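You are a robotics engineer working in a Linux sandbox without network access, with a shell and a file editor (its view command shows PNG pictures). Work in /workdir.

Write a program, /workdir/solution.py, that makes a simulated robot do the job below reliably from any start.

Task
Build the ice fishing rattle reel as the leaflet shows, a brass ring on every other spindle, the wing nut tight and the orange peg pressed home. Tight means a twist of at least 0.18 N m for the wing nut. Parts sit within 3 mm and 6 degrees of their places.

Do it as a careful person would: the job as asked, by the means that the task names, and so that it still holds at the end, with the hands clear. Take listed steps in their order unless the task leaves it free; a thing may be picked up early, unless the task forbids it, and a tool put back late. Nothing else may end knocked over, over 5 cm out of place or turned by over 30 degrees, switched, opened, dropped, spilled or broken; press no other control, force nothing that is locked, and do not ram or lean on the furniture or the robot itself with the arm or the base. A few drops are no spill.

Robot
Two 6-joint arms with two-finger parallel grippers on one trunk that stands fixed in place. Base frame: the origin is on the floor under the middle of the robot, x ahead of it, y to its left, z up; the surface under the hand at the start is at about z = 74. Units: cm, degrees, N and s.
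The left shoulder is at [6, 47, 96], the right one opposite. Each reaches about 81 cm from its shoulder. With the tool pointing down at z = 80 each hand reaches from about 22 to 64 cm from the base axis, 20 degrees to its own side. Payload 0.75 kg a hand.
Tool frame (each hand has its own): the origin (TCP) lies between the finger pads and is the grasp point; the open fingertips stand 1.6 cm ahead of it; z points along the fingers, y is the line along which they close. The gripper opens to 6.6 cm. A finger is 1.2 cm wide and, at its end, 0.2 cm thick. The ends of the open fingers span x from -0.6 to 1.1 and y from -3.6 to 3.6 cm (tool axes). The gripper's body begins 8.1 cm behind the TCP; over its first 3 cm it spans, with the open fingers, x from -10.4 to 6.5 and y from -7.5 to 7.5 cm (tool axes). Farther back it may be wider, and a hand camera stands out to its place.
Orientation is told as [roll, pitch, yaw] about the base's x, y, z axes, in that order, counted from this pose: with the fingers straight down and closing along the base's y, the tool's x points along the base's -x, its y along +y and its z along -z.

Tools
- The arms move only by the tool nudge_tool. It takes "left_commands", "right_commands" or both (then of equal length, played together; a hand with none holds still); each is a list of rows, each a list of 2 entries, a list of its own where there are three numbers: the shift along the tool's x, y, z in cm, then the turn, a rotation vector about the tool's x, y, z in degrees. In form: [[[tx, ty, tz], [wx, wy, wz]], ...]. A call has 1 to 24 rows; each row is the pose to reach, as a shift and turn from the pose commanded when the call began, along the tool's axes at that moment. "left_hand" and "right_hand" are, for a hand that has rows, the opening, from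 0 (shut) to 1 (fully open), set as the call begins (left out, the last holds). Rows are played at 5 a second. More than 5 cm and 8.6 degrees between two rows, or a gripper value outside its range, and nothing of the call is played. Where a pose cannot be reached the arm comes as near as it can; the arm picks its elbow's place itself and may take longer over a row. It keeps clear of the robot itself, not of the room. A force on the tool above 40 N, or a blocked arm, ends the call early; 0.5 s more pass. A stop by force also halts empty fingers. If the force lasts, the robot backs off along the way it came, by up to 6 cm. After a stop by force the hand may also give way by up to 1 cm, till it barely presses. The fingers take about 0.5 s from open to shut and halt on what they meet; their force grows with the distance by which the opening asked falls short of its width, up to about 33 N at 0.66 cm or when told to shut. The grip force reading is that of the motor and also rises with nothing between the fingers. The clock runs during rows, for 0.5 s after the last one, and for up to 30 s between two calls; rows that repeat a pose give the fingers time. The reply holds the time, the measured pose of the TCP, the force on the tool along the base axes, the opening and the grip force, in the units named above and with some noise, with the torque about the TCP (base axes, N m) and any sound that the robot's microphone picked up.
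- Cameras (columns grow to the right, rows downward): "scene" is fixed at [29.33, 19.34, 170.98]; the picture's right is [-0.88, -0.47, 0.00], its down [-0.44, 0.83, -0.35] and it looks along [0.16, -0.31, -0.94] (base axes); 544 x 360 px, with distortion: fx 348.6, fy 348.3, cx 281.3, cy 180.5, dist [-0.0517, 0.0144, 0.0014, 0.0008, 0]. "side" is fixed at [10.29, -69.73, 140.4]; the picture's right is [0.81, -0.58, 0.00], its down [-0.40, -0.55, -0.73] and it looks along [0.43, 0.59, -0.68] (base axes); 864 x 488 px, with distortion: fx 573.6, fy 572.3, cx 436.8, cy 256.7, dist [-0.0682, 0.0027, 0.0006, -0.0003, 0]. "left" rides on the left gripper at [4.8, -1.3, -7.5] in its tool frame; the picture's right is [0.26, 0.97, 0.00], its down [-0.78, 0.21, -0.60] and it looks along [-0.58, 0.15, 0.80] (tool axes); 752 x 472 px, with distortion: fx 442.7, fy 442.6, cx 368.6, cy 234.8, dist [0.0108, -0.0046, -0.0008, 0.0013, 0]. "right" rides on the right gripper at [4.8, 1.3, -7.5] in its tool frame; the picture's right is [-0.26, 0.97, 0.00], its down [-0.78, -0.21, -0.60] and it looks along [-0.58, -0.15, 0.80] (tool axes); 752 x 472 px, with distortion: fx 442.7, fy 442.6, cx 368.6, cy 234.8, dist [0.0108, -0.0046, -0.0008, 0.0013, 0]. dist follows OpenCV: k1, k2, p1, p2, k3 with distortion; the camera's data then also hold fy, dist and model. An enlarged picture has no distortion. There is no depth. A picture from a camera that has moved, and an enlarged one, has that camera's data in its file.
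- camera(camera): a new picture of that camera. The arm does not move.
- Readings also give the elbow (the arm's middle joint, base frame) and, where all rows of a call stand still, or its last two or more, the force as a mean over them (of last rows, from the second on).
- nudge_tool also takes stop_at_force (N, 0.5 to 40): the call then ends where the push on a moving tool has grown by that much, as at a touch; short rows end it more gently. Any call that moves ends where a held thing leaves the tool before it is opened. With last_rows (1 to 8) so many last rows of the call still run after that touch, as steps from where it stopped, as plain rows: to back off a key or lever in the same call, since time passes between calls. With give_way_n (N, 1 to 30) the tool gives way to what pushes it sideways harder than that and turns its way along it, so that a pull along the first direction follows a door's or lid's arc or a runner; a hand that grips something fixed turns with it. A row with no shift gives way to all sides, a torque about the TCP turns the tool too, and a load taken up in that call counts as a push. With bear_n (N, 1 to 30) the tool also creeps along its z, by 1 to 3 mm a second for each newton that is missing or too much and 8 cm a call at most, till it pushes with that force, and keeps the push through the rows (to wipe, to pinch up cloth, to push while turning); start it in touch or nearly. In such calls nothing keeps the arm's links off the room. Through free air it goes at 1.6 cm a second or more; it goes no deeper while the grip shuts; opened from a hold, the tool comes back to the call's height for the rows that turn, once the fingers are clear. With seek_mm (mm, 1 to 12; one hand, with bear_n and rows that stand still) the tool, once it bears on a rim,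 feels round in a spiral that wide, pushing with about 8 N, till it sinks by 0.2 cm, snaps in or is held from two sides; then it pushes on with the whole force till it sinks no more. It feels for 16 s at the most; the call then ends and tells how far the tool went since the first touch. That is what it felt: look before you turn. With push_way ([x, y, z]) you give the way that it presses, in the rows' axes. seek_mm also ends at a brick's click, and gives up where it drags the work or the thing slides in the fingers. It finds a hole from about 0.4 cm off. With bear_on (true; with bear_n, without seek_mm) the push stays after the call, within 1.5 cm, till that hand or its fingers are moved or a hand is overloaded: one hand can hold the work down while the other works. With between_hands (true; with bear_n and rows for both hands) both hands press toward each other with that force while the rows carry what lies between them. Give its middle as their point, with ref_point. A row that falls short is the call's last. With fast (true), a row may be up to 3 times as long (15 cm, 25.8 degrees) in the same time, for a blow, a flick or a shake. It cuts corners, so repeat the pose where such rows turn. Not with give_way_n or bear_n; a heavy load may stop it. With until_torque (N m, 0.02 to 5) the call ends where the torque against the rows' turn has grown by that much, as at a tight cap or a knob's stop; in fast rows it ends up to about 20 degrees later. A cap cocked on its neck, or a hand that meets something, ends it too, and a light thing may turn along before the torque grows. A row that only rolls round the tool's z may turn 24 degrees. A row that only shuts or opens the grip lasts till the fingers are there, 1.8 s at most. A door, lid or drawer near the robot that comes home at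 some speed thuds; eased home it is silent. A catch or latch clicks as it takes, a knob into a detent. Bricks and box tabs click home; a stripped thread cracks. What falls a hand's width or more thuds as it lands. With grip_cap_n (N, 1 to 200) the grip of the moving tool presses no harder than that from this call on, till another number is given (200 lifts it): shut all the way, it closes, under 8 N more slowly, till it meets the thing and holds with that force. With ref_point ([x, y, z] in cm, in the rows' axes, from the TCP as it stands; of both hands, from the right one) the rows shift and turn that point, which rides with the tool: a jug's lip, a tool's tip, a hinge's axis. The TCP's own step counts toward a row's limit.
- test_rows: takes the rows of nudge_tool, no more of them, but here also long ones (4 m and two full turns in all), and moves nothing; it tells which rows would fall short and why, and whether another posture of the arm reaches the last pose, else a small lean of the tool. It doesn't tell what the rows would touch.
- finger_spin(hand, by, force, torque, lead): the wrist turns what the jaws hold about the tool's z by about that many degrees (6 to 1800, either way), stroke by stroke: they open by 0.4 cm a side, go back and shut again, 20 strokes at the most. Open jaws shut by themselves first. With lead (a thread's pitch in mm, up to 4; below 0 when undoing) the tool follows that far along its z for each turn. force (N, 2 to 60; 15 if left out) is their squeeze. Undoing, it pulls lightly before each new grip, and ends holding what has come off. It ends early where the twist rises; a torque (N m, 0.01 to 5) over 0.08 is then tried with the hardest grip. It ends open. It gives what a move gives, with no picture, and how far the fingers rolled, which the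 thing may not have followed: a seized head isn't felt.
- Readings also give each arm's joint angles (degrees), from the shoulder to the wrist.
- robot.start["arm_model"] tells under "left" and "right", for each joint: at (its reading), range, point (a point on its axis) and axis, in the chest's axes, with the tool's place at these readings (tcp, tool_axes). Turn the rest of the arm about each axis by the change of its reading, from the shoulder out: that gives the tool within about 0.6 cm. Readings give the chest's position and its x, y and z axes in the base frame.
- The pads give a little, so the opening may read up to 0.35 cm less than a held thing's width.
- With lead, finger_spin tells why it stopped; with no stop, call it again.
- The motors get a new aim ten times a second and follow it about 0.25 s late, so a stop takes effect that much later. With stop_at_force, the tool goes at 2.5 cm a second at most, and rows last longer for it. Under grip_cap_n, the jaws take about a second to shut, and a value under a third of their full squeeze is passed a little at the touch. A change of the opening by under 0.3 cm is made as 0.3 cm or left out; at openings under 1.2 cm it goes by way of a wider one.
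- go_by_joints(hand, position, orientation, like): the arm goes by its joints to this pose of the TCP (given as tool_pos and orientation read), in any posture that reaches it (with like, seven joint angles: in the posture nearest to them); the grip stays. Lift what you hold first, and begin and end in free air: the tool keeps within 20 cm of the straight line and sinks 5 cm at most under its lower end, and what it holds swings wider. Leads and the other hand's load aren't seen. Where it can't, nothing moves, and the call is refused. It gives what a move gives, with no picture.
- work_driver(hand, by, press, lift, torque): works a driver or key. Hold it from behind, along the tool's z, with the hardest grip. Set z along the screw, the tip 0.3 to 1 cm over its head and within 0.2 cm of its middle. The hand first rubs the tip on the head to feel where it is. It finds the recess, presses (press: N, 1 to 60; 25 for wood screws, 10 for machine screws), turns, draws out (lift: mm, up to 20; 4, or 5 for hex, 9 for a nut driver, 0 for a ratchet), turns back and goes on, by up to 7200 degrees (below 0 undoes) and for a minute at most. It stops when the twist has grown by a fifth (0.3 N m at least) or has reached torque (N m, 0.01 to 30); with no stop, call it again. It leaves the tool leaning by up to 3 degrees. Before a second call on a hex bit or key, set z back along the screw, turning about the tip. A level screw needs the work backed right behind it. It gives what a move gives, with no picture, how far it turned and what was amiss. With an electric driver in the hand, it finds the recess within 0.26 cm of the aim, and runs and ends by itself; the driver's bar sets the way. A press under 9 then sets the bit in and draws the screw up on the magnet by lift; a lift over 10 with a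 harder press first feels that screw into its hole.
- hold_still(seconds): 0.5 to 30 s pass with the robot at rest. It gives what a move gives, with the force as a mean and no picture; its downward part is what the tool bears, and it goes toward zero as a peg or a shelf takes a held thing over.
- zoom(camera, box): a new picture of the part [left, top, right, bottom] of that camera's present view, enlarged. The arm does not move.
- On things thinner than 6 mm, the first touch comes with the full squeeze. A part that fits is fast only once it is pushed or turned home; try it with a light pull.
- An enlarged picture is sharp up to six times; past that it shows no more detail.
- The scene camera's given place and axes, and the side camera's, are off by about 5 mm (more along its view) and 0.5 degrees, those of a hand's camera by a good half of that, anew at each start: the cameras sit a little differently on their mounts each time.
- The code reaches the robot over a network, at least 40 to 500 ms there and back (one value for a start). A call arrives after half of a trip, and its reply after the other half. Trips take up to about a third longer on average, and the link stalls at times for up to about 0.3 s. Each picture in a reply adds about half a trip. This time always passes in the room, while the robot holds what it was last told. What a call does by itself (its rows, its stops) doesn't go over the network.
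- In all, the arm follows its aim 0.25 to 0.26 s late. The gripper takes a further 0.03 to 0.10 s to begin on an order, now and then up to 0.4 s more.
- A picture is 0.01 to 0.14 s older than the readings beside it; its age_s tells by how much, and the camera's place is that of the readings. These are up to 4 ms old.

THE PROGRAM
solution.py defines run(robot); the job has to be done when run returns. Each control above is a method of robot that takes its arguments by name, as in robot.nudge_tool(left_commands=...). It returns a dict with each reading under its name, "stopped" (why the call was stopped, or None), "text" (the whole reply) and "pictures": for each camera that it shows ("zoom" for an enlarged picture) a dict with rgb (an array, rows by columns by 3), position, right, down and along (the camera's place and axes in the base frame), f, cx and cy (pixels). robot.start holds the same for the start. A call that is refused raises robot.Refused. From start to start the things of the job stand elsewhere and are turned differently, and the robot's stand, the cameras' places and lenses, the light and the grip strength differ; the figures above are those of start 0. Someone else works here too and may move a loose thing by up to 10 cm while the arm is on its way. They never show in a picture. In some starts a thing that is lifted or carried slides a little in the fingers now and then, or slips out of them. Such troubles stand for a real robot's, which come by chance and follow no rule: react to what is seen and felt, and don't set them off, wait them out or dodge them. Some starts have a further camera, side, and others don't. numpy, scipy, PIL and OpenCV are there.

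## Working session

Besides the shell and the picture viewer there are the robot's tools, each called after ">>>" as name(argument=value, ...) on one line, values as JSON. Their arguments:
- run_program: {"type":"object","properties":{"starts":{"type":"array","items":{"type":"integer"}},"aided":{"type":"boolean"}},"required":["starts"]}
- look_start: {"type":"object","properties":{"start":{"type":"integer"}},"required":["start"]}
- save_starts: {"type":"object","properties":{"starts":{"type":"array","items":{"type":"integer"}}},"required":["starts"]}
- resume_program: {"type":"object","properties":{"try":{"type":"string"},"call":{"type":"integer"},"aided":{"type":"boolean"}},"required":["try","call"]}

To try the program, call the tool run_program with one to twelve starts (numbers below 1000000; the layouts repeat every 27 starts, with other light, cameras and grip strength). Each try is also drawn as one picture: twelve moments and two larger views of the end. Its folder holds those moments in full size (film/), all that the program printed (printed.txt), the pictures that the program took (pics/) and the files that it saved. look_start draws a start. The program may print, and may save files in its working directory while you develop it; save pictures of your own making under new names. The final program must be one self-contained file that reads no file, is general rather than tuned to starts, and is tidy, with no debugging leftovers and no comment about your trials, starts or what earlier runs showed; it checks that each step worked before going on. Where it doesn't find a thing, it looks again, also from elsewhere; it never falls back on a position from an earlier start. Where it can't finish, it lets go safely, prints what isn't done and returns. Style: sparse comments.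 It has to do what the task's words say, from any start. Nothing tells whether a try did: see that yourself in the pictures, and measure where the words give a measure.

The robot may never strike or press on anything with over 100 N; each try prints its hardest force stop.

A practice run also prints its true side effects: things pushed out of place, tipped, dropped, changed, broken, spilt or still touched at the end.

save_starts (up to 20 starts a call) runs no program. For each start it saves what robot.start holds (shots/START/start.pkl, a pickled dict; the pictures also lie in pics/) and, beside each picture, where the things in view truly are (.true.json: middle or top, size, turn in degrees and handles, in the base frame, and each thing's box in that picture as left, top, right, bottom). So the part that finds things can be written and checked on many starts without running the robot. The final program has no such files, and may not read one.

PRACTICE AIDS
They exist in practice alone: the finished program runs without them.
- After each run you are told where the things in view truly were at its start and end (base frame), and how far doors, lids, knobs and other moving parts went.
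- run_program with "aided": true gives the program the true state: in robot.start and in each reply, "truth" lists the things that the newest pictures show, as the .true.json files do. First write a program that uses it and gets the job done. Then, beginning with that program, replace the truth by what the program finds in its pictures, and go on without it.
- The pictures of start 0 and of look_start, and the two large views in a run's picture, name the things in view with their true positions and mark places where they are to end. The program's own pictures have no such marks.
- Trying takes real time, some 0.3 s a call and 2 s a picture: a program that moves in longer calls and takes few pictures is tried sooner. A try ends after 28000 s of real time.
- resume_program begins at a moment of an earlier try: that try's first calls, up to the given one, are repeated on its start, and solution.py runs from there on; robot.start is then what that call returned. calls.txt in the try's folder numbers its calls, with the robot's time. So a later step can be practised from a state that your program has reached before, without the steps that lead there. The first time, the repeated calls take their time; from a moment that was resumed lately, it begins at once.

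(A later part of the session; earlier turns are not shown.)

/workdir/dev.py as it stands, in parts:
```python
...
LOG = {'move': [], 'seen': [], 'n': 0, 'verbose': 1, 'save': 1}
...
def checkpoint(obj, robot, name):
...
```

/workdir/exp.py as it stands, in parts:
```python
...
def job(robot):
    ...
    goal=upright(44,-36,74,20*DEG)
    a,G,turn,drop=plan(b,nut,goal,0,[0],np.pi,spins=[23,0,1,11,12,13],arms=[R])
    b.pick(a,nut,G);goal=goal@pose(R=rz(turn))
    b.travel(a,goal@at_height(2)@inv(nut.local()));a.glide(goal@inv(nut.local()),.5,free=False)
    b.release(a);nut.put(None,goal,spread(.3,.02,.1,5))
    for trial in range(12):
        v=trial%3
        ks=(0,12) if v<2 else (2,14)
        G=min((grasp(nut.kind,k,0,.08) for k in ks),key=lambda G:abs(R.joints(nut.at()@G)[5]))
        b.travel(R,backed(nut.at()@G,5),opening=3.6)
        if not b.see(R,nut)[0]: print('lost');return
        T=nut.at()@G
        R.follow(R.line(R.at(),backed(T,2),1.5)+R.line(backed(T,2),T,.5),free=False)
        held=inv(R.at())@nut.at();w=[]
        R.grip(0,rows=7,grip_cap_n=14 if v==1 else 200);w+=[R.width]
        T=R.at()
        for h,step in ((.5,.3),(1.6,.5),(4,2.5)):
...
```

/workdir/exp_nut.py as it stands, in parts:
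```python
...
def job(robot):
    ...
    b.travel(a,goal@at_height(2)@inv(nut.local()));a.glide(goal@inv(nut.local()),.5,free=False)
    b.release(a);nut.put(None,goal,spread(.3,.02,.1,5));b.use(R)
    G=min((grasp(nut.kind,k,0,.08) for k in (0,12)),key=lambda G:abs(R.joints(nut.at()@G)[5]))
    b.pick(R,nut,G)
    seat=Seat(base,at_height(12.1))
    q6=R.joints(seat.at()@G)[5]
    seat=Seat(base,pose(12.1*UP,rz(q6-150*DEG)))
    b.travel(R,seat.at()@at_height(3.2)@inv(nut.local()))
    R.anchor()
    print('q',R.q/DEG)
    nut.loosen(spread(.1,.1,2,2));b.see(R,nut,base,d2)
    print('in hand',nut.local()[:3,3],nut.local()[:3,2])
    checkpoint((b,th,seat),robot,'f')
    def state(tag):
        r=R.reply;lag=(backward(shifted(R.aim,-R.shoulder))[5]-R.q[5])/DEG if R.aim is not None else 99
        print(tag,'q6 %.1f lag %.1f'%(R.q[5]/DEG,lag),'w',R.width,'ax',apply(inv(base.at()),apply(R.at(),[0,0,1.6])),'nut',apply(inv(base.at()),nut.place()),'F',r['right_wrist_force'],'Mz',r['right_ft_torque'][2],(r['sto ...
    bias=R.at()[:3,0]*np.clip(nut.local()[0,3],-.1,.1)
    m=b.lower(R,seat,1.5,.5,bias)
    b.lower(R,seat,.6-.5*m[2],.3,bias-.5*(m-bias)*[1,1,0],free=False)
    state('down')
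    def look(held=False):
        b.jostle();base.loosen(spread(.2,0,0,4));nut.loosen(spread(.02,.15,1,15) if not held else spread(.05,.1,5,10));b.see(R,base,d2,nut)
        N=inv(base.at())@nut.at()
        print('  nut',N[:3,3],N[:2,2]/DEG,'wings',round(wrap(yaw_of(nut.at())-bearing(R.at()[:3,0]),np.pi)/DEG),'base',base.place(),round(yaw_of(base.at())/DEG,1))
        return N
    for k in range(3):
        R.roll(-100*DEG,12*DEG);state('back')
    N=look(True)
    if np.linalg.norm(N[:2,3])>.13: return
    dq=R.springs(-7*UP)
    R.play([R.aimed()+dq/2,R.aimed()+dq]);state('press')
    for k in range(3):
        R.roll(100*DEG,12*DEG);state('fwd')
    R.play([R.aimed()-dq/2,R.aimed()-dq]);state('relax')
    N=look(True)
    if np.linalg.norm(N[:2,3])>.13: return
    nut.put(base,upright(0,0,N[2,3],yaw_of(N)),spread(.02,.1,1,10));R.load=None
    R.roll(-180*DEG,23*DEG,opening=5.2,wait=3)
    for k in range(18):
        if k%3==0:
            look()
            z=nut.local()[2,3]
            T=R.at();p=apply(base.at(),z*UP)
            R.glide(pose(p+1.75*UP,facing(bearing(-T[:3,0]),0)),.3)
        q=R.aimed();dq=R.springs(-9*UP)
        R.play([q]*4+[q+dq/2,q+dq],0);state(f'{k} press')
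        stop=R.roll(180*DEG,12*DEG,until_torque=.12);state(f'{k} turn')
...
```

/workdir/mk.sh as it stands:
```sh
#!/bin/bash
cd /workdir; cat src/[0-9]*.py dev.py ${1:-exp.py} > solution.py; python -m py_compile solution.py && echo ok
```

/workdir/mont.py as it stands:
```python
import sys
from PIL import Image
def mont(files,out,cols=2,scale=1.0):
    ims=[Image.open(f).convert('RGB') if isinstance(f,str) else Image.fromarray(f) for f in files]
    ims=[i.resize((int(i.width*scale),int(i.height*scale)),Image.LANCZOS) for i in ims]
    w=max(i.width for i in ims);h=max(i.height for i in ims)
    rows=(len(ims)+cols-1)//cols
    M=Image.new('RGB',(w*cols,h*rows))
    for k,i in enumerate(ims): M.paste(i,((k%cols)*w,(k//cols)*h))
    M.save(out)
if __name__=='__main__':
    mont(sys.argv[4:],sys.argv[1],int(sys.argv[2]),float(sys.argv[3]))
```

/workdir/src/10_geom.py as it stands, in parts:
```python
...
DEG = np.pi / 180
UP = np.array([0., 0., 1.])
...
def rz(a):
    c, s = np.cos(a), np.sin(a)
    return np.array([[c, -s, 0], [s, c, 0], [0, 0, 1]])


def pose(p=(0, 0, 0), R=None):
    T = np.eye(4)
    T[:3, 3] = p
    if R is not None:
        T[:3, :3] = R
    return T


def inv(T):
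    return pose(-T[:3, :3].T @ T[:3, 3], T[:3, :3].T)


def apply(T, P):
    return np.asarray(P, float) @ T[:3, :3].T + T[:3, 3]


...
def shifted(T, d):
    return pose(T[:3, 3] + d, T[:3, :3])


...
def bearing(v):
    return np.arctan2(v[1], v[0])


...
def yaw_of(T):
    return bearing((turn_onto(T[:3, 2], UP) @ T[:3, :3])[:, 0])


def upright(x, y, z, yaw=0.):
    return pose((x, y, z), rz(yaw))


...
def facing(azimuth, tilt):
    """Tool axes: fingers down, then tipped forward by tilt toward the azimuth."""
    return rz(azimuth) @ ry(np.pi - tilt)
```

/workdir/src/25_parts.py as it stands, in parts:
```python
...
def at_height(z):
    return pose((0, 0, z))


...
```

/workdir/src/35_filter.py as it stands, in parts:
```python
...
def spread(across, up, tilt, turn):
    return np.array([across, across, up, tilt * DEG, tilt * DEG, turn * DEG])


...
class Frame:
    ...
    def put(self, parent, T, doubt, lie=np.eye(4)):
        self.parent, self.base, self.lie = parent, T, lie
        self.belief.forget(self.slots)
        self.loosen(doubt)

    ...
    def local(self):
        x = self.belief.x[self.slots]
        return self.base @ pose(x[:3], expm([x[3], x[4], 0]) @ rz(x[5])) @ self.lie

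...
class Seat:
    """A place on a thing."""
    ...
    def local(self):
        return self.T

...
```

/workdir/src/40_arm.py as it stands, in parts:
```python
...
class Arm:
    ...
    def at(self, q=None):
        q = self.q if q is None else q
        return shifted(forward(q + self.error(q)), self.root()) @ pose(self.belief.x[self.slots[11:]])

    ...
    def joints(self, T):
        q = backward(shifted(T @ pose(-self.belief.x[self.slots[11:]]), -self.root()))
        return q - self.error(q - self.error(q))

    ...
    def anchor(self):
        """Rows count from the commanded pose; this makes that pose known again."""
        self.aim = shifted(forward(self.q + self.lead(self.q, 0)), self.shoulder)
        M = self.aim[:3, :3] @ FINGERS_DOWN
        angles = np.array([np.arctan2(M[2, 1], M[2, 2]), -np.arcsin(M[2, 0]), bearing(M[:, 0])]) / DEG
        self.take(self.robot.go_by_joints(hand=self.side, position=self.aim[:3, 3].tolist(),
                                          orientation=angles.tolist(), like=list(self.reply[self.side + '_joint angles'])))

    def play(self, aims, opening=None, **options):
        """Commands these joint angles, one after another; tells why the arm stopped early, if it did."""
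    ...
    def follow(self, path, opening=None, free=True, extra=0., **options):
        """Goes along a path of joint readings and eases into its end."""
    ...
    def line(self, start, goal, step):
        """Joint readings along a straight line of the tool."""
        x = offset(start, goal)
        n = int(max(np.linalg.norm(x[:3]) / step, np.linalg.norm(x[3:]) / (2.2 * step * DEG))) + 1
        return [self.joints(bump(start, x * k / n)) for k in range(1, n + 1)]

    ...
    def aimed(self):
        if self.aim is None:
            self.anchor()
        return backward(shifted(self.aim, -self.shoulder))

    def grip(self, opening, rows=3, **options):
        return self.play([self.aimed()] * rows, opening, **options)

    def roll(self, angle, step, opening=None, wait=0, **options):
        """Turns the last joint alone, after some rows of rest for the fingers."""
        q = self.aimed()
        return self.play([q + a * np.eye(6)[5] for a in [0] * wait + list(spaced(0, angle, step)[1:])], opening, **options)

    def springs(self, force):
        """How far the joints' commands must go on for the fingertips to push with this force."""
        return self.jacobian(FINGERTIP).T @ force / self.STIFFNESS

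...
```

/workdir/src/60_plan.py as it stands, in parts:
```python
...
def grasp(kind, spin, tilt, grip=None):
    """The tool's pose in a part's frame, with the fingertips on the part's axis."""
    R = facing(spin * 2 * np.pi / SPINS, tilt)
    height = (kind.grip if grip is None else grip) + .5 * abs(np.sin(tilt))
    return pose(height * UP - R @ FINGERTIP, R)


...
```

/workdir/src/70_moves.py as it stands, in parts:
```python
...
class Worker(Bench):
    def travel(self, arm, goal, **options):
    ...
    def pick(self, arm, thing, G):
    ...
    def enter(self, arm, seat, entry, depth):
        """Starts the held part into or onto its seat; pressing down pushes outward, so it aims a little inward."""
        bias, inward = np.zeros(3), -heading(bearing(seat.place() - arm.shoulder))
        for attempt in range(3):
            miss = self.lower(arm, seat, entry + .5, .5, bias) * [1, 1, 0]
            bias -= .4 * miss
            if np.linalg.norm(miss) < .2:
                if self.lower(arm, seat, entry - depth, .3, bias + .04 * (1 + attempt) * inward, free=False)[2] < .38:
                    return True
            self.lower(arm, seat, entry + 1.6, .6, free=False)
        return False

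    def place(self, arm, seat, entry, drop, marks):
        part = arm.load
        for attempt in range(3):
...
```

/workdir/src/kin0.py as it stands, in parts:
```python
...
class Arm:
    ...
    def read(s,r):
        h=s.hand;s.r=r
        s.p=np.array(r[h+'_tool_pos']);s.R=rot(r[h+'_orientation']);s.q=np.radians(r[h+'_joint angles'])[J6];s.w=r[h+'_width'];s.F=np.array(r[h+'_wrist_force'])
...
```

>>> run_program(starts=[0,27,54])

```text
start 0: the program ran to its end; ended at 334 s after 174 calls; force stops 0; side effects: none; picture: runs/025_start0/film.png
truly, at the start (base frame, cm): reel arm middle [47.4, -9.6, 80.5], turned -82.0 degrees; nylon spacer middle [42.9, 7.4, 74.6], turned 10.0 degrees; reel disc middle [46.1, 21.3, 75.2], turned -91.0 degrees; reel disc middle [61.9, 16.7, 75.2], turned 3.0 degrees; hub sleeve middle [33.1, 9.2, 75.6], turned -179.0 degrees; cage spindle middle [55.8, -26.4, 78.5], turned -95.0 degrees; cage spindle middle [60.2, -26.8, 78.5], turned -95.0 degrees; cage spindle middle [55.5, -30.4, 78.5], turned -95.0 degrees; cage spindle middle [59.8, -30.8, 78.5], turned -95.0 degrees; cage spindle middle [55.1, -34.4, 78.5], turned -95.0 degrees; cage spindle middle [59.5, -34.8, 78.5], turned -95.0 degrees; rattle ring middle [59.5, -18.3, 74.6], turned 106.0 degrees; rattle ring middle [65.8, -13.3, 74.6], turned -169.0 degrees; rattle ring middle [64.9, -23.7, 74.6], turned 8.0 degrees; drag washer middle [36.2, -14.8, 76.2], turned -91.0 degrees; steel collar middle [36.2, -19.3, 76.2], turned -91.0 degrees
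truly, at the end (base frame, cm): reel arm middle [47.4, -9.6, 80.5], turned -82.0 degrees; nylon spacer middle [42.9, 7.4, 74.6], turned 10.0 degrees; reel disc middle [46.1, 21.3, 75.2], turned -91.0 degrees; reel disc middle [61.9, 16.7, 75.2], turned 3.0 degrees; hub sleeve middle [33.1, 9.2, 75.6], turned -179.0 degrees; cage spindle middle [55.8, -26.4, 78.5], turned -95.0 degrees; cage spindle middle [60.2, -26.8, 78.5], turned -95.0 degrees; cage spindle middle [55.5, -30.4, 78.5], turned -95.0 degrees; cage spindle middle [59.8, -30.8, 78.5], turned -95.0 degrees; cage spindle middle [55.1, -34.4, 78.5], turned -95.0 degrees; cage spindle middle [59.5, -34.8, 78.5], turned -95.0 degrees; rattle ring middle [59.5, -18.3, 74.6], turned 106.0 degrees; rattle ring middle [65.8, -13.3, 74.6], turned -169.0 degrees; rattle ring middle [64.9, -23.7, 74.6], turned 8.0 degrees; drag washer middle [36.2, -14.8, 76.2], turned -91.0 degrees; steel collar middle [36.2, -19.3, 76.2], turned -91.0 degrees
  [2] seen fingers share 0.65 odd 2.8 [-0.05 -0.01  0.35] [ 0.16  0.11 -0.27]
PLAN wing nut [36.06 -6.67 74.  ] right tilt 10 k 1 j 1 drop 0 costs 0.18 0.15
  gripped wing nut 1.6 [ 0.09 -0.05  0.12]
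0 v 0 [ 0.12 -0.02  1.49] [1.65, 1.65, 1.65, 1.65, 1.65, 1.65, 1.65] 33.6
     in hand [ 0.14 -0.01  1.49] [ -0.01   0.75 -57.29]
1 v 1 [ 0.16 -0.    1.55] [1.68, 1.68, 1.68, 1.68, 1.68, 1.68, 1.68] 11.8
     in hand [ 0.17 -0.    1.51] [ -0.16   0.4  -57.29]
2 v 2 [0.23 0.   1.58] [1.65, 1.65, 1.65, 1.65, 1.65, 1.65, 1.65] 32.9
     in hand [ 0.24 -0.01  1.51] [  0.1   -0.88 -57.29]
3 v 0 [ 0.18 -0.04  1.56] [1.65, 1.65, 1.65, 1.65, 1.65, 1.65, 1.65] 33.2
     in hand [ 0.16 -0.01  1.5 ] [ -0.24  -0.22 -57.29]
4 v 1 [0.25 0.02 1.53] [1.71, 1.62, 1.62, 1.62, 1.62, 1.62, 1.62] 13.1
     in hand [0.24 0.   1.77] [ -0.22   0.41 -57.29]
5 v 2 [0.34 0.   1.71] [1.62, 1.62, 1.62, 1.62, 1.62, 1.62, 1.62] 32.6
     in hand [0.36 0.   1.66] [  0.17  -0.38 -57.29]
6 v 0 [ 0.15 -0.06  1.55] [1.65, 1.65, 1.65, 1.65, 1.65, 1.65, 1.65] 32.9
     in hand [ 0.2  -0.01  1.52] [ -0.2   -0.42 -57.29]
7 v 1 [ 0.08 -0.03  1.57] [1.68, 1.68, 1.68, 1.68, 1.68, 1.68, 1.68] 10.9
     in hand [ 0.08 -0.01  1.54] [  0.05   0.49 -57.29]
8 v 2 [ 0.2  -0.06  1.63] [1.62, 1.62, 1.62, 1.62, 1.62, 1.62, 1.62] 33.2
     in hand [ 0.28 -0.    1.59] [  0.09  -0.85 -57.29]
9 v 0 [ 0.22 -0.03  1.65] [1.62, 1.62, 1.62, 1.62, 1.62, 1.62, 1.62] 32.9
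     in hand [0.24 0.   1.63] [  0.05  -0.27 -57.3 ]
10 v 1 [ 0.2  -0.    1.58] [1.71, 1.71, 1.71, 1.71, 1.71, 1.71, 1.71] 11.1
     in hand [ 0.11 -0.01  1.51] [  0.1    1.01 -57.29]
11 v 2 [ 0.22 -0.01  1.67] [1.62, 1.62, 1.62, 1.62, 1.62, 1.62, 1.62] 33.3
     in hand [ 0.26 -0.01  1.63] [ -0.38   0.64 -57.29]

start 27: the program ran to its end; ended at 346 s after 175 calls; force stops 0; side effects: none; picture: runs/025_start27/film.png
truly, at the start (base frame, cm): reel arm middle [47.4, -9.6, 80.5], turned -82.0 degrees; nylon spacer middle [42.9, 7.4, 74.6], turned 10.0 degrees; reel disc middle [46.1, 21.3, 75.2], turned -91.0 degrees; reel disc middle [61.9, 16.7, 75.2], turned 3.0 degrees; hub sleeve middle [33.1, 9.2, 75.6], turned -179.0 degrees; cage spindle middle [55.8, -26.4, 78.5], turned -95.0 degrees; cage spindle middle [60.2, -26.8, 78.5], turned -95.0 degrees; cage spindle middle [55.4, -30.4, 78.5], turned -95.0 degrees; cage spindle middle [59.8, -30.8, 78.5], turned -95.0 degrees; cage spindle middle [55.1, -34.4, 78.5], turned -95.0 degrees; cage spindle middle [59.5, -34.8, 78.5], turned -95.0 degrees; rattle ring middle [59.5, -18.3, 74.6], turned 106.0 degrees; rattle ring middle [65.8, -13.3, 74.6], turned -169.0 degrees; rattle ring middle [64.9, -23.7, 74.6], turned 8.0 degrees; drag washer middle [36.2, -14.8, 76.2], turned -91.0 degrees; steel collar middle [36.2, -19.3, 76.2], turned -91.0 degrees
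truly, at the end (base frame, cm): reel arm middle [47.4, -9.6, 80.5], turned -82.0 degrees; nylon spacer middle [42.9, 7.4, 74.6], turned 10.0 degrees; reel disc middle [46.1, 21.3, 75.2], turned -91.0 degrees; reel disc middle [61.9, 16.7, 75.2], turned 3.0 degrees; hub sleeve middle [33.1, 9.2, 75.6], turned -179.0 degrees; cage spindle middle [55.8, -26.4, 78.5], turned -95.0 degrees; cage spindle middle [60.2, -26.8, 78.5], turned -95.0 degrees; cage spindle middle [55.4, -30.4, 78.5], turned -95.0 degrees; cage spindle middle [59.8, -30.8, 78.5], turned -95.0 degrees; cage spindle middle [55.1, -34.4, 78.5], turned -95.0 degrees; cage spindle middle [59.5, -34.8, 78.5], turned -95.0 degrees; rattle ring middle [59.5, -18.3, 74.6], turned 106.0 degrees; rattle ring middle [65.8, -13.3, 74.6], turned -169.0 degrees; rattle ring middle [64.9, -23.7, 74.6], turned 8.0 degrees; drag washer middle [36.2, -14.8, 76.2], turned -91.0 degrees; steel collar middle [36.2, -19.3, 76.2], turned -91.0 degrees
  [1] seen fingers share 0.68 odd 2.6 [-0.12  0.3   0.38] [-0.09  0.05  0.  ]
PLAN wing nut [35.89 -6.8  74.  ] right tilt 10 k 1 j 1 drop 0 costs 0.11 0.17
  gripped wing nut 1.6 [ 0.13 -0.03  0.18]
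0 v 0 [ 0.29 -0.08  1.73] [1.6, 1.6, 1.6, 1.6, 1.6, 1.6, 1.6] 32.7
     in hand [ 0.27 -0.01  1.7 ] [  0.24   0.06 -57.3 ]
1 v 1 [0.35 0.05 1.58] [1.69, 1.69, 1.69, 1.69, 1.69, 1.69, 1.69] 11.3
     in hand [ 0.3  -0.01  1.52] [  0.16   0.52 -57.29]
2 v 2 [0.23 0.07 1.6 ] [1.64, 1.64, 1.64, 1.64, 1.64, 1.64, 1.64] 33.5
     in hand [ 0.18 -0.01  1.52] [  0.38  -0.17 -57.29]
3 v 0 [ 0.29 -0.13  1.58] [1.65, 1.65, 1.65, 1.65, 1.65, 1.65, 1.65] 33.1
     in hand [ 0.25 -0.01  1.52] [  0.15  -0.94 -57.29]
4 v 1 [ 0.26 -0.04  1.67] [1.69, 1.69, 1.69, 1.69, 1.69, 1.69, 1.69] 12.8
     in hand [ 0.13 -0.01  1.52] [  0.15   0.55 -57.29]
5 v 2 [ 0.15 -0.09  1.6 ] [1.62, 1.62, 1.62, 1.62, 1.62, 1.62, 1.62] 33.3
     in hand [ 0.09 -0.02  1.58] [ -0.04  -0.4  -57.29]
6 v 0 [ 0.16 -0.01  1.77] [1.6, 1.6, 1.6, 1.6, 1.6, 1.6, 1.6] 32.7
     in hand [ 0.16 -0.01  1.74] [  0.17   0.32 -57.29]
7 v 1 [0.2  0.01 1.64] [1.69, 1.69, 1.69, 1.69, 1.69, 1.69, 1.69] 11.4
     in hand [ 0.13 -0.01  1.51] [  0.08   0.98 -57.29]
   STOPPED stopped in row 5 (right hand): the held thing left the tool; the commanded pose is now the measured one
8 v 2 [ 0.3  -0.06  1.67] [1.62, 1.62, 1.62, 1.62, 1.62, 1.62, 1.62] 33.2
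     in hand [ 0.23 -0.02  1.61] [ -0.3   -0.21 -57.29]
9 v 0 [0.26 0.07 1.63] [1.62, 1.62, 1.62, 1.62, 1.62, 1.62, 1.62] 33.4
     in hand [ 0.24 -0.    1.6 ] [ -0.     0.78 -57.29]
10 v 1 [ 0.25 -0.02  1.73] [1.68, 1.68, 1.68, 1.68, 1.68, 1.68, 1.68] 12.9
     in hand [ 0.12 -0.01  1.59] [  0.34   0.6  -57.29]
11 v 2 [ 0.24 -0.05  1.73] [1.6, 1.6, 1.6, 1.6, 1.6, 1.6, 1.6] 33.3
     in hand [ 0.18 -0.    1.69] [  0.06  -0.68 -57.29]

start 54: the program ran to its end; ended at 393 s after 174 calls; force stops 0; side effects: none; picture: runs/025_start54/film.png
truly, at the start (base frame, cm): reel arm middle [47.4, -9.6, 80.5], turned -82.0 degrees; nylon spacer middle [42.9, 7.4, 74.6], turned 10.0 degrees; reel disc middle [46.1, 21.3, 75.2], turned -91.0 degrees; reel disc middle [61.9, 16.7, 75.2], turned 3.0 degrees; hub sleeve middle [33.1, 9.2, 75.6], turned -179.0 degrees; cage spindle middle [55.8, -26.4, 78.5], turned -95.0 degrees; cage spindle middle [60.2, -26.8, 78.5], turned -95.0 degrees; cage spindle middle [55.4, -30.4, 78.5], turned -95.0 degrees; cage spindle middle [59.8, -30.8, 78.5], turned -95.0 degrees; cage spindle middle [55.1, -34.4, 78.5], turned -95.0 degrees; cage spindle middle [59.5, -34.8, 78.5], turned -95.0 degrees; rattle ring middle [59.5, -18.3, 74.6], turned 106.0 degrees; rattle ring middle [65.8, -13.3, 74.6], turned -169.0 degrees; rattle ring middle [64.9, -23.7, 74.6], turned 8.0 degrees; drag washer middle [36.2, -14.8, 76.2], turned -91.0 degrees; steel collar middle [36.2, -19.3, 76.2], turned -91.0 degrees
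truly, at the end (base frame, cm): reel arm middle [47.4, -9.6, 80.5], turned -82.0 degrees; nylon spacer middle [42.9, 7.4, 74.6], turned 10.0 degrees; reel disc middle [46.1, 21.3, 75.2], turned -91.0 degrees; reel disc middle [61.9, 16.7, 75.2], turned 3.0 degrees; hub sleeve middle [33.1, 9.2, 75.6], turned -179.0 degrees; cage spindle middle [55.8, -26.4, 78.5], turned -95.0 degrees; cage spindle middle [60.2, -26.8, 78.5], turned -95.0 degrees; cage spindle middle [55.4, -30.4, 78.5], turned -95.0 degrees; cage spindle middle [59.8, -30.8, 78.5], turned -95.0 degrees; cage spindle middle [55.1, -34.4, 78.5], turned -95.0 degrees; cage spindle middle [59.5, -34.8, 78.5], turned -95.0 degrees; rattle ring middle [59.5, -18.3, 74.6], turned 106.0 degrees; rattle ring middle [65.8, -13.3, 74.6], turned -169.0 degrees; rattle ring middle [64.9, -23.7, 74.6], turned 8.0 degrees; drag washer middle [36.2, -14.8, 76.2], turned -91.0 degrees; steel collar middle [36.2, -19.3, 76.2], turned -91.0 degrees
  [2] seen fingers share 0.64 odd 1.7 [ 0.04 -0.17  0.24] [ 0.05  0.16 -0.02]
PLAN wing nut [35.98 -6.71 74.  ] right tilt 10 k 1 j 1 drop 0 costs 0.14 0.16
  gripped wing nut 1.56 [0.01 0.02 0.05]
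0 v 0 [ 0.16 -0.03  1.6 ] [1.63, 1.63, 1.63, 1.63, 1.63, 1.63, 1.63] 32.6
     in hand [ 0.13 -0.01  1.6 ] [ -0.18   0.48 -57.29]
1 v 1 [0.33 0.01 1.72] [1.68, 1.68, 1.68, 1.68, 1.68, 1.68, 1.68] 12.6
     in hand [ 0.22 -0.01  1.58] [  0.03   0.74 -57.29]
2 v 2 [0.3  0.07 1.6 ] [1.63, 1.63, 1.63, 1.63, 1.63, 1.63, 1.63] 32.7
     in hand [ 0.26 -0.    1.57] [ -0.13   0.21 -57.3 ]
3 v 0 [ 0.2  -0.03  1.62] [1.63, 1.63, 1.63, 1.63, 1.63, 1.63, 1.63] 33.3
     in hand [ 0.18 -0.    1.61] [ -0.23   0.38 -57.29]
4 v 1 [0.36 0.09 1.67] [1.68, 1.68, 1.68, 1.68, 1.68, 1.68, 1.68] 12.9
     in hand [ 0.31 -0.    1.6 ] [ -0.19   0.21 -57.3 ]
5 v 2 [0.32 0.03 1.69] [1.61, 1.61, 1.61, 1.61, 1.61, 1.61, 1.61] 33.2
     in hand [ 0.31 -0.    1.64] [ -0.19  -0.   -57.3 ]
6 v 0 [ 0.27 -0.    1.64] [1.61, 1.61, 1.61, 1.61, 1.61, 1.61, 1.61] 33.1
     in hand [ 0.27 -0.    1.66] [ -0.24   1.1  -57.28]
7 v 1 [ 0.21 -0.04  1.66] [1.66, 1.66, 1.66, 1.66, 1.66, 1.66, 1.66] 12.9
     in hand [ 0.16 -0.01  1.65] [ -0.17   0.7  -57.29]
8 v 2 [0.24 0.07 1.58] [1.63, 1.63, 1.63, 1.63, 1.63, 1.63, 1.63] 32.7
     in hand [ 0.2  -0.    1.54] [ -0.18   0.7  -57.29]
9 v 0 [ 0.17 -0.03  1.56] [1.63, 1.63, 1.63, 1.63, 1.63, 1.63, 1.63] 33.0
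     in hand [ 0.16 -0.01  1.56] [ -0.18  -0.3  -57.29]
10 v 1 [0.32 0.   1.69] [1.68, 1.68, 1.68, 1.68, 1.68, 1.68, 1.68] 12.4
     in hand [ 0.13 -0.    1.56] [ -0.06   0.53 -57.29]
11 v 2 [ 0.04 -0.1   1.5 ] [1.66, 1.66, 1.66, 1.66, 1.66, 1.66, 1.66] 32.8
     in hand [ 0.02 -0.01  1.47] [ -0.07  -0.95 -57.29]
```

```bash
cd /workdir && python - <<'E'
s=open('exp_nut.py').read()
a=s.index("    G=min((grasp(nut.kind,k,0,.08)"); b=s.index("    R.anchor()")
s=s[:a]+'''    for attempt in range(3):
        G=min((grasp(nut.kind,k,0,.05) for k in (0,12)),key=lambda G:abs(R.joints(nut.at()@G)[5]))
        was=nut.at()
        b.pick(R,nut,G)
        seat=Seat(base,at_height(12.1))
        q6=R.joints(seat.at()@G)[5]
        seat=Seat(base,pose(12.1*UP,rz(q6-150*DEG)))
        if not b.travel(R,seat.at()@at_height(3.2)@inv(nut.local())): break
        print(R.reply['text'])
        R.load=None;nut.put(None,was,spread(1,.02,.1,20))
'''+s[b:]
open('exp.py','w').write(s)
E
./mk.sh
```

```text
ok
```

>>> resume_program(try="019_start0", call=254)

```text
start 0: the program ran to its end; ended at 581 s after 28 calls; force stops 0; side effects: rr nut is still touched; picture: runs/026_start0/film.png
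truly, at the start (base frame, cm): reel arm middle [47.4, -9.6, 80.5], turned -82.0 degrees; nylon spacer middle [42.9, 7.4, 74.6], turned 10.0 degrees; reel disc middle [46.1, 21.3, 75.2], turned -91.0 degrees; reel disc middle [61.9, 16.7, 75.2], turned 3.0 degrees; hub sleeve middle [33.1, 9.2, 75.6], turned -179.0 degrees; cage spindle middle [55.8, -26.4, 78.5], turned -95.0 degrees; cage spindle middle [60.2, -26.8, 78.5], turned -95.0 degrees; cage spindle middle [55.5, -30.4, 78.5], turned -95.0 degrees; cage spindle middle [59.8, -30.8, 78.5], turned -95.0 degrees; cage spindle middle [55.1, -34.4, 78.5], turned -95.0 degrees; cage spindle middle [59.5, -34.8, 78.5], turned -95.0 degrees; rattle ring middle [59.5, -18.3, 74.6], turned 106.0 degrees; rattle ring middle [65.8, -13.3, 74.6], turned -169.0 degrees; rattle ring middle [64.9, -23.7, 74.6], turned 8.0 degrees; drag washer middle [36.2, -14.8, 76.2], turned -91.0 degrees; steel collar middle [36.2, -19.3, 76.2], turned -91.0 degrees
truly, at the end (base frame, cm): reel arm middle [41.0, -6.4, 80.5], turned 174.0 degrees; reel disc middle [46.9, -7.0, 78.4], turned -134.0 degrees; reel disc middle [46.9, -7.0, 84.0], turned -73.0 degrees; cage spindle middle [43.9, -10.2, 80.5], turned -121.0 degrees; cage spindle middle [48.1, -11.2, 80.5], turned -176.0 degrees; cage spindle middle [49.9, -3.8, 80.5], turned 179.0 degrees; cage spindle middle [45.6, -2.8, 80.5], turned -145.0 degrees; cage spindle middle [42.6, -6.0, 80.5], turned -164.0 degrees; rattle ring middle [44.0, -10.2, 78.8], turned 107.0 degrees; rattle ring middle [45.7, -2.8, 78.8], turned -102.0 degrees; drag washer middle [46.9, -7.0, 85.4], turned 157.0 degrees; steel collar middle [46.9, -7.1, 85.8], turned 142.0 degrees; wing nut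 middle [46.8, -7.0, 87.8], turned -16.0 degrees; line guide peg middle [33.9, -40.5, 74.8], turned 137.0 degrees; parts board middle [36.2, -19.8, 75.4], turned -91.0 degrees; spindle stand middle [57.7, -30.4, 75.1], turned -94.0 degrees
PLAN wing nut [35.83 -6.52 74.  ] right tilt -20 k 11 j 23 drop 0 costs 1.75 0.00
  gripped wing nut 1.54 [-0.04  0.02 -0.08]
  gripped wing nut 1.65 [-0.05 -0.05 -0.02]
q [ 45.24  50.06  39.08  -0.18  90.17 149.34]
  [59] seen reel arm share 0.64 odd 11.1 [-0.09  0.03 -0.01] [-0.03 -0.06  0.02]
  [59] seen disc share 0.69 odd 2.3 [ 0.02  0.01 -0.03] [ 0.03 -0.06 -0.  ]
in hand [0.18 0.   1.56] [-0.    0.01 -1.  ]
CK f 276
  lower 1.50 [ 0.1   0.02 -0.06]
  lower 0.63 [0.18 0.02 0.27]
down q6 150.0 lag 0.3 w 1.62 ax [ 0.15  0.14 12.95] nut [-0.02  0.18 13.  ] F [-1.0, -1.2, 7.2] Mz 0.01  []
back q6 51.7 lag -1.4 w 1.6 ax [-0.22 -0.28 12.98] nut [-0.24 -0.46 13.02] F [-2.8, -0.4, 5.7] Mz -0.27  []
back q6 -47.3 lag -2.4 w 1.6 ax [ 0.24  0.07 12.97] nut [ 0.42  0.08 13.01] F [2.9, 1.5, 10.8] Mz -0.39  []
back q6 -147.5 lag -2.2 w 1.6 ax [ 0.37  0.56 12.99] nut [ 0.34  0.73 13.04] F [1.4, 1.2, 5.8] Mz -0.36  []
  [60] miss reel arm share 0.00 odd 0.0
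  [60] miss disc share 0.00 odd 0.0
  [60] miss wing nut share 0.00 odd 0.0
  nut [ 0.18  0.65 12.99] [ 0.71 -1.01] wings 0 base [46.2  -6.6  73.99] -89.5
```

```bash
cd /workdir && ls runs/026_start0/film; tail -9 runs/026_start0/calls.txt; python mont.py v/m.png 2 0.8 runs/026_start0/film/08* runs/026_start0/film/09* runs/026_start0/film/10* runs/026_start0/film/11* runs/026_start0/see059.jpg runs/026_start0/see060.jpg
```

```text
00_515s.png
01_515s.png
02_543s.png
03_543s.png
04_543s.png
05_543s.png
06_572s.png
07_572s.png
08_572s.png
09_572s.png
10_581s.png
11_581s.png
274 568.1 s nudge_tool
275 569.0 s go_by_joints
276 569.1 s zoom
277 571.6 s nudge_tool
278 573.0 s nudge_tool
279 575.4 s nudge_tool
280 578.0 s nudge_tool
281 580.4 s nudge_tool
282 580.5 s camera
```

View /workdir/v/m.png

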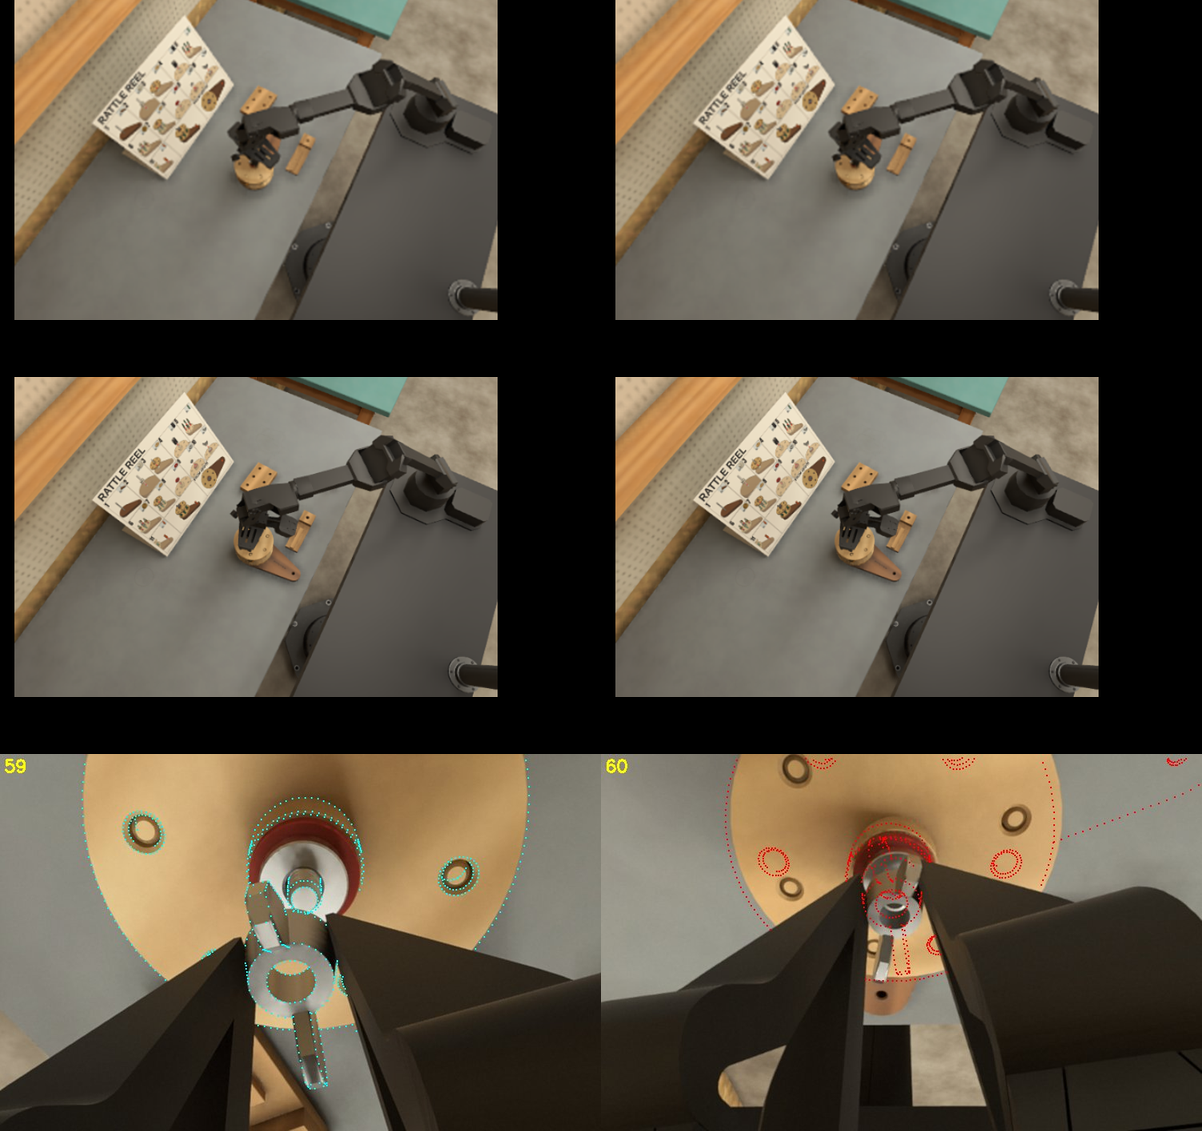

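```bash
cd /workdir && python - <<'E'
s=open('exp.py').read()
s=s.replace("rz(q6-150*DEG)","rz(q6)")
a=s.index("    for k in range(3):\n        R.roll(-100"); b=s.index("    nut.put(base,upright(0,0")
s=s[:a]+'''    stop=R.roll(-150*DEG,5*DEG,until_torque=.08);state('back')
    N=look(True)
    if not stop: return
    q=R.aimed();state('anchored')
    dq=R.springs(-9*UP)
    R.play([R.aimed()+dq/2,R.aimed()+dq]);state('press')
    for k in range(3):
        R.roll(min(60*DEG,150*DEG-R.q[5]) if k<2 else 150*DEG-R.q[5],10*DEG);state('fwd')
    R.play([R.aimed()-dq/2,R.aimed()-dq]);state('relax')
    N=look(True)
'''+s[b:]
s=s.replace("nut.put(base,upright(0,0,N[2,3],yaw_of(N)),spread(.02,.1,1,10))","nut.put(base,upright(0,0,12.75,yaw_of(N)),spread(.02,.1,1,20))")
open('exp.py','w').write(s)
E
./mk.sh
```

```text
ok
```

>>> resume_program(try="019_start0", call=254)

```text
start 0: the program ran to its end; ended at 635 s after 56 calls; force stops 0; side effects: rr nut is still touched; picture: runs/027_start0/film.png
truly, at the start (base frame, cm): reel arm middle [47.4, -9.6, 80.5], turned -82.0 degrees; nylon spacer middle [42.9, 7.4, 74.6], turned 10.0 degrees; reel disc middle [46.1, 21.3, 75.2], turned -91.0 degrees; reel disc middle [61.9, 16.7, 75.2], turned 3.0 degrees; hub sleeve middle [33.1, 9.2, 75.6], turned -179.0 degrees; cage spindle middle [55.8, -26.4, 78.5], turned -95.0 degrees; cage spindle middle [60.2, -26.8, 78.5], turned -95.0 degrees; cage spindle middle [55.5, -30.4, 78.5], turned -95.0 degrees; cage spindle middle [59.8, -30.8, 78.5], turned -95.0 degrees; cage spindle middle [55.1, -34.4, 78.5], turned -95.0 degrees; cage spindle middle [59.5, -34.8, 78.5], turned -95.0 degrees; rattle ring middle [59.5, -18.3, 74.6], turned 106.0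 degrees; rattle ring middle [65.8, -13.3, 74.6], turned -169.0 degrees; rattle ring middle [64.9, -23.7, 74.6], turned 8.0 degrees; drag washer middle [36.2, -14.8, 76.2], turned -91.0 degrees; steel collar middle [36.2, -19.3, 76.2], turned -91.0 degrees
truly, at the end (base frame, cm): reel arm middle [46.1, -11.7, 80.5], turned -97.0 degrees; reel disc middle [46.8, -6.0, 78.4], turned -43.0 degrees; reel disc middle [46.8, -6.0, 84.0], turned 17.0 degrees; cage spindle middle [50.0, -8.9, 80.5], turned -29.0 degrees; cage spindle middle [51.0, -4.7, 80.5], turned -85.0 degrees; cage spindle middle [43.5, -3.0, 80.5], turned -89.0 degrees; cage spindle middle [42.5, -7.3, 80.5], turned -54.0 degrees; cage spindle middle [45.8, -10.2, 80.5], turned -75.0 degrees; rattle ring middle [49.9, -8.9, 78.8], turned -162.0 degrees; rattle ring middle [42.6, -7.4, 78.8], turned -12.0 degrees; drag washer middle [46.8, -6.0, 85.4], turned -112.0 degrees; steel collar middle [46.8, -5.9, 85.8], turned -126.0 degrees; wing nut middle [46.8, -5.9, 87.5], turned 66.0 degrees; line guide peg middle [33.9, -40.5, 74.8], turned 137.0 degrees; parts board middle [36.2, -19.8, 75.4], turned -91.0 degrees; spindle stand middle [57.7, -30.4, 75.1], turned -94.0 degrees
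 Mz 0.02  []
back q6 -5.9 lag 99.0 w 1.6 ax [-0.16  0.08 12.95] nut [ 0.05 -0.08 12.92] F [2.2, 1.7, 2.9] Mz 0.05 stopped in row 3 (right hand): the torque grew by the amount []
  [60] miss disc share 0.00 odd 0.0
  nut [ 0.04 -0.12 12.94] [-0.31  0.78] wings -8 base [46.21 -6.68 74.  ] -96.1
anchored q6 -5.9 lag -0.1 w 1.6 ax [-0.17  0.01 12.96] nut [ 0.05 -0.14 12.95] F [3.1, 2.9, 0.9] Mz 0.01  []
press q6 -5.9 lag -0.0 w 1.6 ax [-0.17  0.02 12.94] nut [ 0.05 -0.14 12.93] F [-0.9, -0.7, 10.9] Mz 0.03  []
fwd q6 53.6 lag 0.4 w 1.6 ax [-0.02  0.14 12.9 ] nut [-0.04 -0.13 12.9 ] F [-1.0, -2.2, 13.8] Mz 0.06  []
fwd q6 113.5 lag 0.6 w 1.6 ax [ 0.17  0.09 12.87] nut [-0.07 -0.03 12.87] F [-5.8, -6.2, 12.8] Mz 0.09  []
fwd q6 150.0 lag 0.6 w 1.6 ax [ 0.08  0.04 12.89] nut [-0.19  0.09 12.89] F [-4.6, -5.8, 16.3] Mz 0.06  []
relax q6 150.5 lag 0.1 w 1.6 ax [-0.04  0.15 13.12] nut [-0.31  0.2  13.12] F [-5.1, -4.4, -5.4] Mz -0.03  []
  [61] miss disc share 0.00 odd 0.0
  nut [ 0.11 -0.05 13.09] [ 0.94 -0.11] wings -11 base [46.36 -6.2  74.  ] -94.0
  nut [ 0.   -0.   12.84] [-0.27 -0.37] wings -10 base [46.31 -6.13 74.  ] -93.6
0 press q6 -28.4 lag 0.1 w 1.54 ax [ 0.04  0.   13.11] nut [ 0.   -0.   12.84] F [-1.5, -1.2, 17.1] Mz 0.06  []
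0 turn q6 151.1 lag 0.6 w 1.54 ax [ 0.08  0.17 13.04] nut [ 0.   -0.   12.84] F [-6.2, -6.9, 17.8] Mz 0.08  []
1 press q6 -28.4 lag 0.0 w 1.54 ax [-0.12  0.01 13.04] nut [ 0.   -0.   12.84] F [2.3, 1.7, 17.9] Mz -0.01  []
1 turn q6 151.2 lag 0.5 w 1.54 ax [ 0.06  0.13 12.99] nut [ 0.   -0.   12.84] F [-5.2, -5.7, 17.8] Mz 0.03  []
2 press q6 -28.3 lag -0.1 w 1.54 ax [-0.08  0.03 12.98] nut [ 0.   -0.   12.84] F [-2.9, -3.9, 17.3] Mz 0.01  []
2 turn q6 151.1 lag 0.6 w 1.54 ax [-0.09  0.17 12.91] nut [ 0.   -0.   12.84] F [-4.0, -3.7, 16.1] Mz 0.04  []
  [63] miss reel arm share 0.00 odd 0.0
  nut [ 0.01  0.   12.69] [-0.37  0.09] wings -13 base [46.35 -5.99 74.  ] -92.2
3 press q6 -27.9 lag -0.0 w 1.4 ax [-0.1   0.05 13.45] nut [ 0.01  0.   12.69] F [2.5, 2.0, 16.2] Mz 0.01  []
3 turn q6 151.7 lag 0.4 w 1.4 ax [ 0.08  0.13 13.35] nut [ 0.01  0.   12.69] F [-7.2, -6.5, 15.5] Mz 0.05  []
4 press q6 -27.6 lag -0.3 w 0.0 ax [-0.3  -0.03 13.6 ] nut [ 0.01  0.   12.69] F [1.1, 1.5, 16.6] Mz -0.03  []
4 turn q6 151.5 lag 0.5 w 0.0 ax [ 0.27  0.74 13.57] nut [ 0.01  0.   12.69] F [-2.3, -3.9, 16.4] Mz 0.03  []
CK g 309
  [64] miss reel arm share 0.00 odd 0.0
  nut [-0.    0.01 12.61] [ 0.43 -0.43] wings -8 base [46.37 -5.78 74.  ] -93.0
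```

```bash
cd /workdir && python - <<'E'
s=open('exp.py').read()
a=s.index("    R.roll(-180*DEG,23*DEG,opening=5.2,wait=3)\n    for k in range(18)")
s=s[:a]+'''    LOG['verbose']=0
    z=12.8;wings=0
    def regrip(z,q6):
        T=R.at();p=apply(base.at(),z*UP)
        goal=pose(p+1.6*UP,facing(bearing(-T[:3,0])+R.q[5]-q6,0))
        q=R.joints(shifted(goal,UP));up=np.r_[q[:5],R.q[5]]
        R.follow([R.q]*2+[(R.q+up)/2,up,q]+R.line(shifted(goal,UP),goal,.35),opening=5.2,free=False)
    for k in range(18):
        regrip(z+.1,-30*DEG)
        if k%3==0:
            look();z=nut.local()[2,3]
        q=R.aimed();dq=R.springs(-9*UP)
        R.play([q]*4+[q+dq/2,q+dq],0);state(f'{k} press')
        stop=R.roll(180*DEG,12*DEG,until_torque=.12);state(f'{k} turn')
        z=max(z-.06,12.1)
        if stop or R.width<1.3: break
        R.play([R.aimed()-dq/2,R.aimed()-dq])
    checkpoint((b,th,seat),robot,'g')
    regrip(12.25,R.q[5]-180*DEG if R.q[5]>60*DEG else R.q[5]);look()
    q=R.aimed();dq=R.springs(-18*UP)
    R.play([q]*4+[q+dq/2,q+dq],0);state('press')
    for k in range(24):
        stop=R.roll(3*DEG,1*DEG)
        print('q6 %.1f'%(R.q[5]/DEG),'lag %.1f'%((R.aimed()[5]-R.q[5])/DEG),R.width,R.reply['right_ft_torque'][2],[l for l in R.reply['text'].split('\\n') if 'sound' in l or 'heard' in l or 'crack' in l])
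        if stop: break
    print(R.reply['text'])
    R.play([R.aimed()-dq/2,R.aimed()-dq]);R.grip(5.2);look()
'''
open('exp.py','w').write(s)
E
./mk.sh
```

```text
ok
```

>>> resume_program(try="019_start0", call=254)

```text
start 0: the program ran to its end; ended at 624 s after 66 calls; force stops 0; side effects: rr disc1 is still touched; picture: runs/028_start0/film.png
truly, at the start (base frame, cm): reel arm middle [47.4, -9.6, 80.5], turned -82.0 degrees; nylon spacer middle [42.9, 7.4, 74.6], turned 10.0 degrees; reel disc middle [46.1, 21.3, 75.2], turned -91.0 degrees; reel disc middle [61.9, 16.7, 75.2], turned 3.0 degrees; hub sleeve middle [33.1, 9.2, 75.6], turned -179.0 degrees; cage spindle middle [55.8, -26.4, 78.5], turned -95.0 degrees; cage spindle middle [60.2, -26.8, 78.5], turned -95.0 degrees; cage spindle middle [55.5, -30.4, 78.5], turned -95.0 degrees; cage spindle middle [59.8, -30.8, 78.5], turned -95.0 degrees; cage spindle middle [55.1, -34.4, 78.5], turned -95.0 degrees; cage spindle middle [59.5, -34.8, 78.5], turned -95.0 degrees; rattle ring middle [59.5, -18.3, 74.6], turned 106.0 degrees; rattle ring middle [65.8, -13.3, 74.6], turned -169.0 degrees; rattle ring middle [64.9, -23.7, 74.6], turned 8.0 degrees; drag washer middle [36.2, -14.8, 76.2], turned -91.0 degrees; steel collar middle [36.2, -19.3, 76.2], turned -91.0 degrees
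truly, at the end (base frame, cm): reel arm middle [46.1, -11.6, 80.5], turned -107.0 degrees; reel disc middle [47.7, -5.9, 78.4], turned -97.0 degrees; reel disc middle [47.8, -6.0, 84.0], turned -39.0 degrees; cage spindle middle [47.1, -10.3, 80.4], turned -84.0 degrees; cage spindle middle [51.2, -8.7, 80.3], turned -144.0 degrees; cage spindle middle [51.8, -4.3, 80.4], turned -82.0 degrees; cage spindle middle [48.4, -1.6, 80.6], turned -139.0 degrees; cage spindle middle [44.2, -3.2, 80.7], turned -105.0 degrees; cage spindle middle [43.7, -7.6, 80.6], turned -133.0 degrees; rattle ring middle [47.1, -10.3, 78.7], turned 144.0 degrees; rattle ring middle [51.9, -4.4, 78.7], turned 102.0 degrees; rattle ring middle [44.2, -3.1, 79.0], turned -68.0 degrees; drag washer middle [47.7, -6.0, 85.4], turned -156.0 degrees; steel collar middle [47.7, -6.0, 85.9], turned -163.0 degrees; wing nut middle [47.8, -6.0, 87.8], turned 24.0 degrees; line guide peg middle [33.9, -40.5, 74.8], turned 137.0 degrees
-0.11  0.01 12.87] F [-7.6, -7.6, 13.7] Mz 0.11  []
fwd q6 149.7 lag 0.8 w 1.6 ax [ 0.02  0.04 12.93] nut [-0.24  0.06 12.89] F [-5.9, -6.0, 15.9] Mz 0.06  []
relax q6 150.6 lag -0.1 w 1.6 ax [-0.15  0.21 13.05] nut [-0.41  0.24 13.01] F [-0.8, -1.3, -4.7] Mz 0.0  []
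  [61] miss disc share 0.00 odd 0.0
  nut [-0.31  0.16 12.99] [ 0.97 -0.75] wings -8 base [46.27 -6.47 74.  ] -94.1
  nut [ 0.    0.   12.75] [-0.  0.] wings 17 base [46.03 -6.48 74.  ] -93.0
0 press q6 175.3 lag -205.3 w 0.0 ax [-0.82  1.88 13.22] nut [ 0.    0.   12.75] F [3.5, 2.4, 8.4] Mz -0.01  []
0 turn q6 175.4 lag -25.4 w 0.0 ax [-0.82  1.92 13.12] nut [ 0.    0.   12.75] F [2.6, 2.8, 9.6] Mz -0.03  []
CK g 290
  nut [-0.05 -0.04 12.98] [-0.87 -1.42] wings 27 base [46.19 -6.08 74.  ] -94.5
press q6 175.3 lag -180.0 w 0.0 ax [-1.86  4.5   9.5 ] nut [-0.05 -0.04 12.98] F [-2.5, -2.7, 15.2] Mz 0.09  []
q6 175.2 lag -176.9 0.0 0.1 []
q6 175.2 lag -173.9 0.0 0.05 []
q6 175.2 lag -170.9 0.0 0.02 []
q6 175.4 lag -168.1 0.0 0.03 []
q6 175.3 lag -165.0 0.0 0.0 []
q6 175.2 lag -161.9 0.0 0.02 []
q6 175.2 lag -158.9 0.0 0.02 []
q6 175.2 lag -155.9 0.0 0.04 []
q6 175.4 lag -153.1 0.0 -0.02 []
q6 175.3 lag -150.0 0.0 0.01 []
q6 175.4 lag -147.1 0.0 -0.01 []
q6 175.4 lag -144.1 0.0 0.02 []
q6 175.4 lag -141.1 0.0 -0.01 []
q6 175.3 lag -138.0 0.0 0.04 []
q6 175.3 lag -135.0 0.0 0.01 []
q6 175.2 lag -131.9 0.0 0.05 []
q6 175.3 lag -129.0 0.0 -0.01 []
q6 175.6 lag -126.3 0.0 0.01 []
q6 175.6 lag -123.3 0.0 0.03 []
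q6 175.4 lag -120.1 0.0 0.02 []
q6 175.5 lag -117.2 0.0 0.03 []
q6 175.4 lag -114.1 0.0 -0.03 []
q6 175.2 lag -110.9 0.0 0.01 []
q6 175.6 lag -108.3 0.0 0.04 []
t: 621.5
left_tool_pos: [27.52, 51.84, 102.14]
left_orientation: [-1.6, -1.6, 22.0]
left_wrist_force: [-0.6, -0.2, -0.3]
left_ft_torque: [-0.02, -0.04, -0.01]
left_width: 6.61
left_gripper_force: 0.0
left_joint angles: [-13.9, -27.2, 0.0, 123.5, 1.4, 81.9, 7.9]
left_elbow: [-2.19, 45.0, 125.39]
right_tool_pos: [51.42, -6.84, 85.03]
right_orientation: [-17.3, 15.3, -149.4]
right_wrist_force: [0.5, 3.7, 19.3]
right_ft_torque: [0.07, 0.04, 0.04]
right_width: 0.0
right_gripper_force: 25.5
right_joint angles: [36.4, 47.2, 0.0, 59.4, 18.6, 57.8, 175.6]
right_elbow: [27.01, -31.5, 112.0]
right joints allow a turn about the tool's z of: [0.0, -350.0]
chest position: [-0.04, 0.03, 96.01]
chest axes: [[1.0, 0.0, 0.0004], [0.0, 1.0, -0.0001], [-0.0004, 0.0001, 1.0]]
  nut [-0.05 -0.04 12.98] [-0.87 -1.42] wings 45 base [46.19 -6.08 74.  ] -94.5
```

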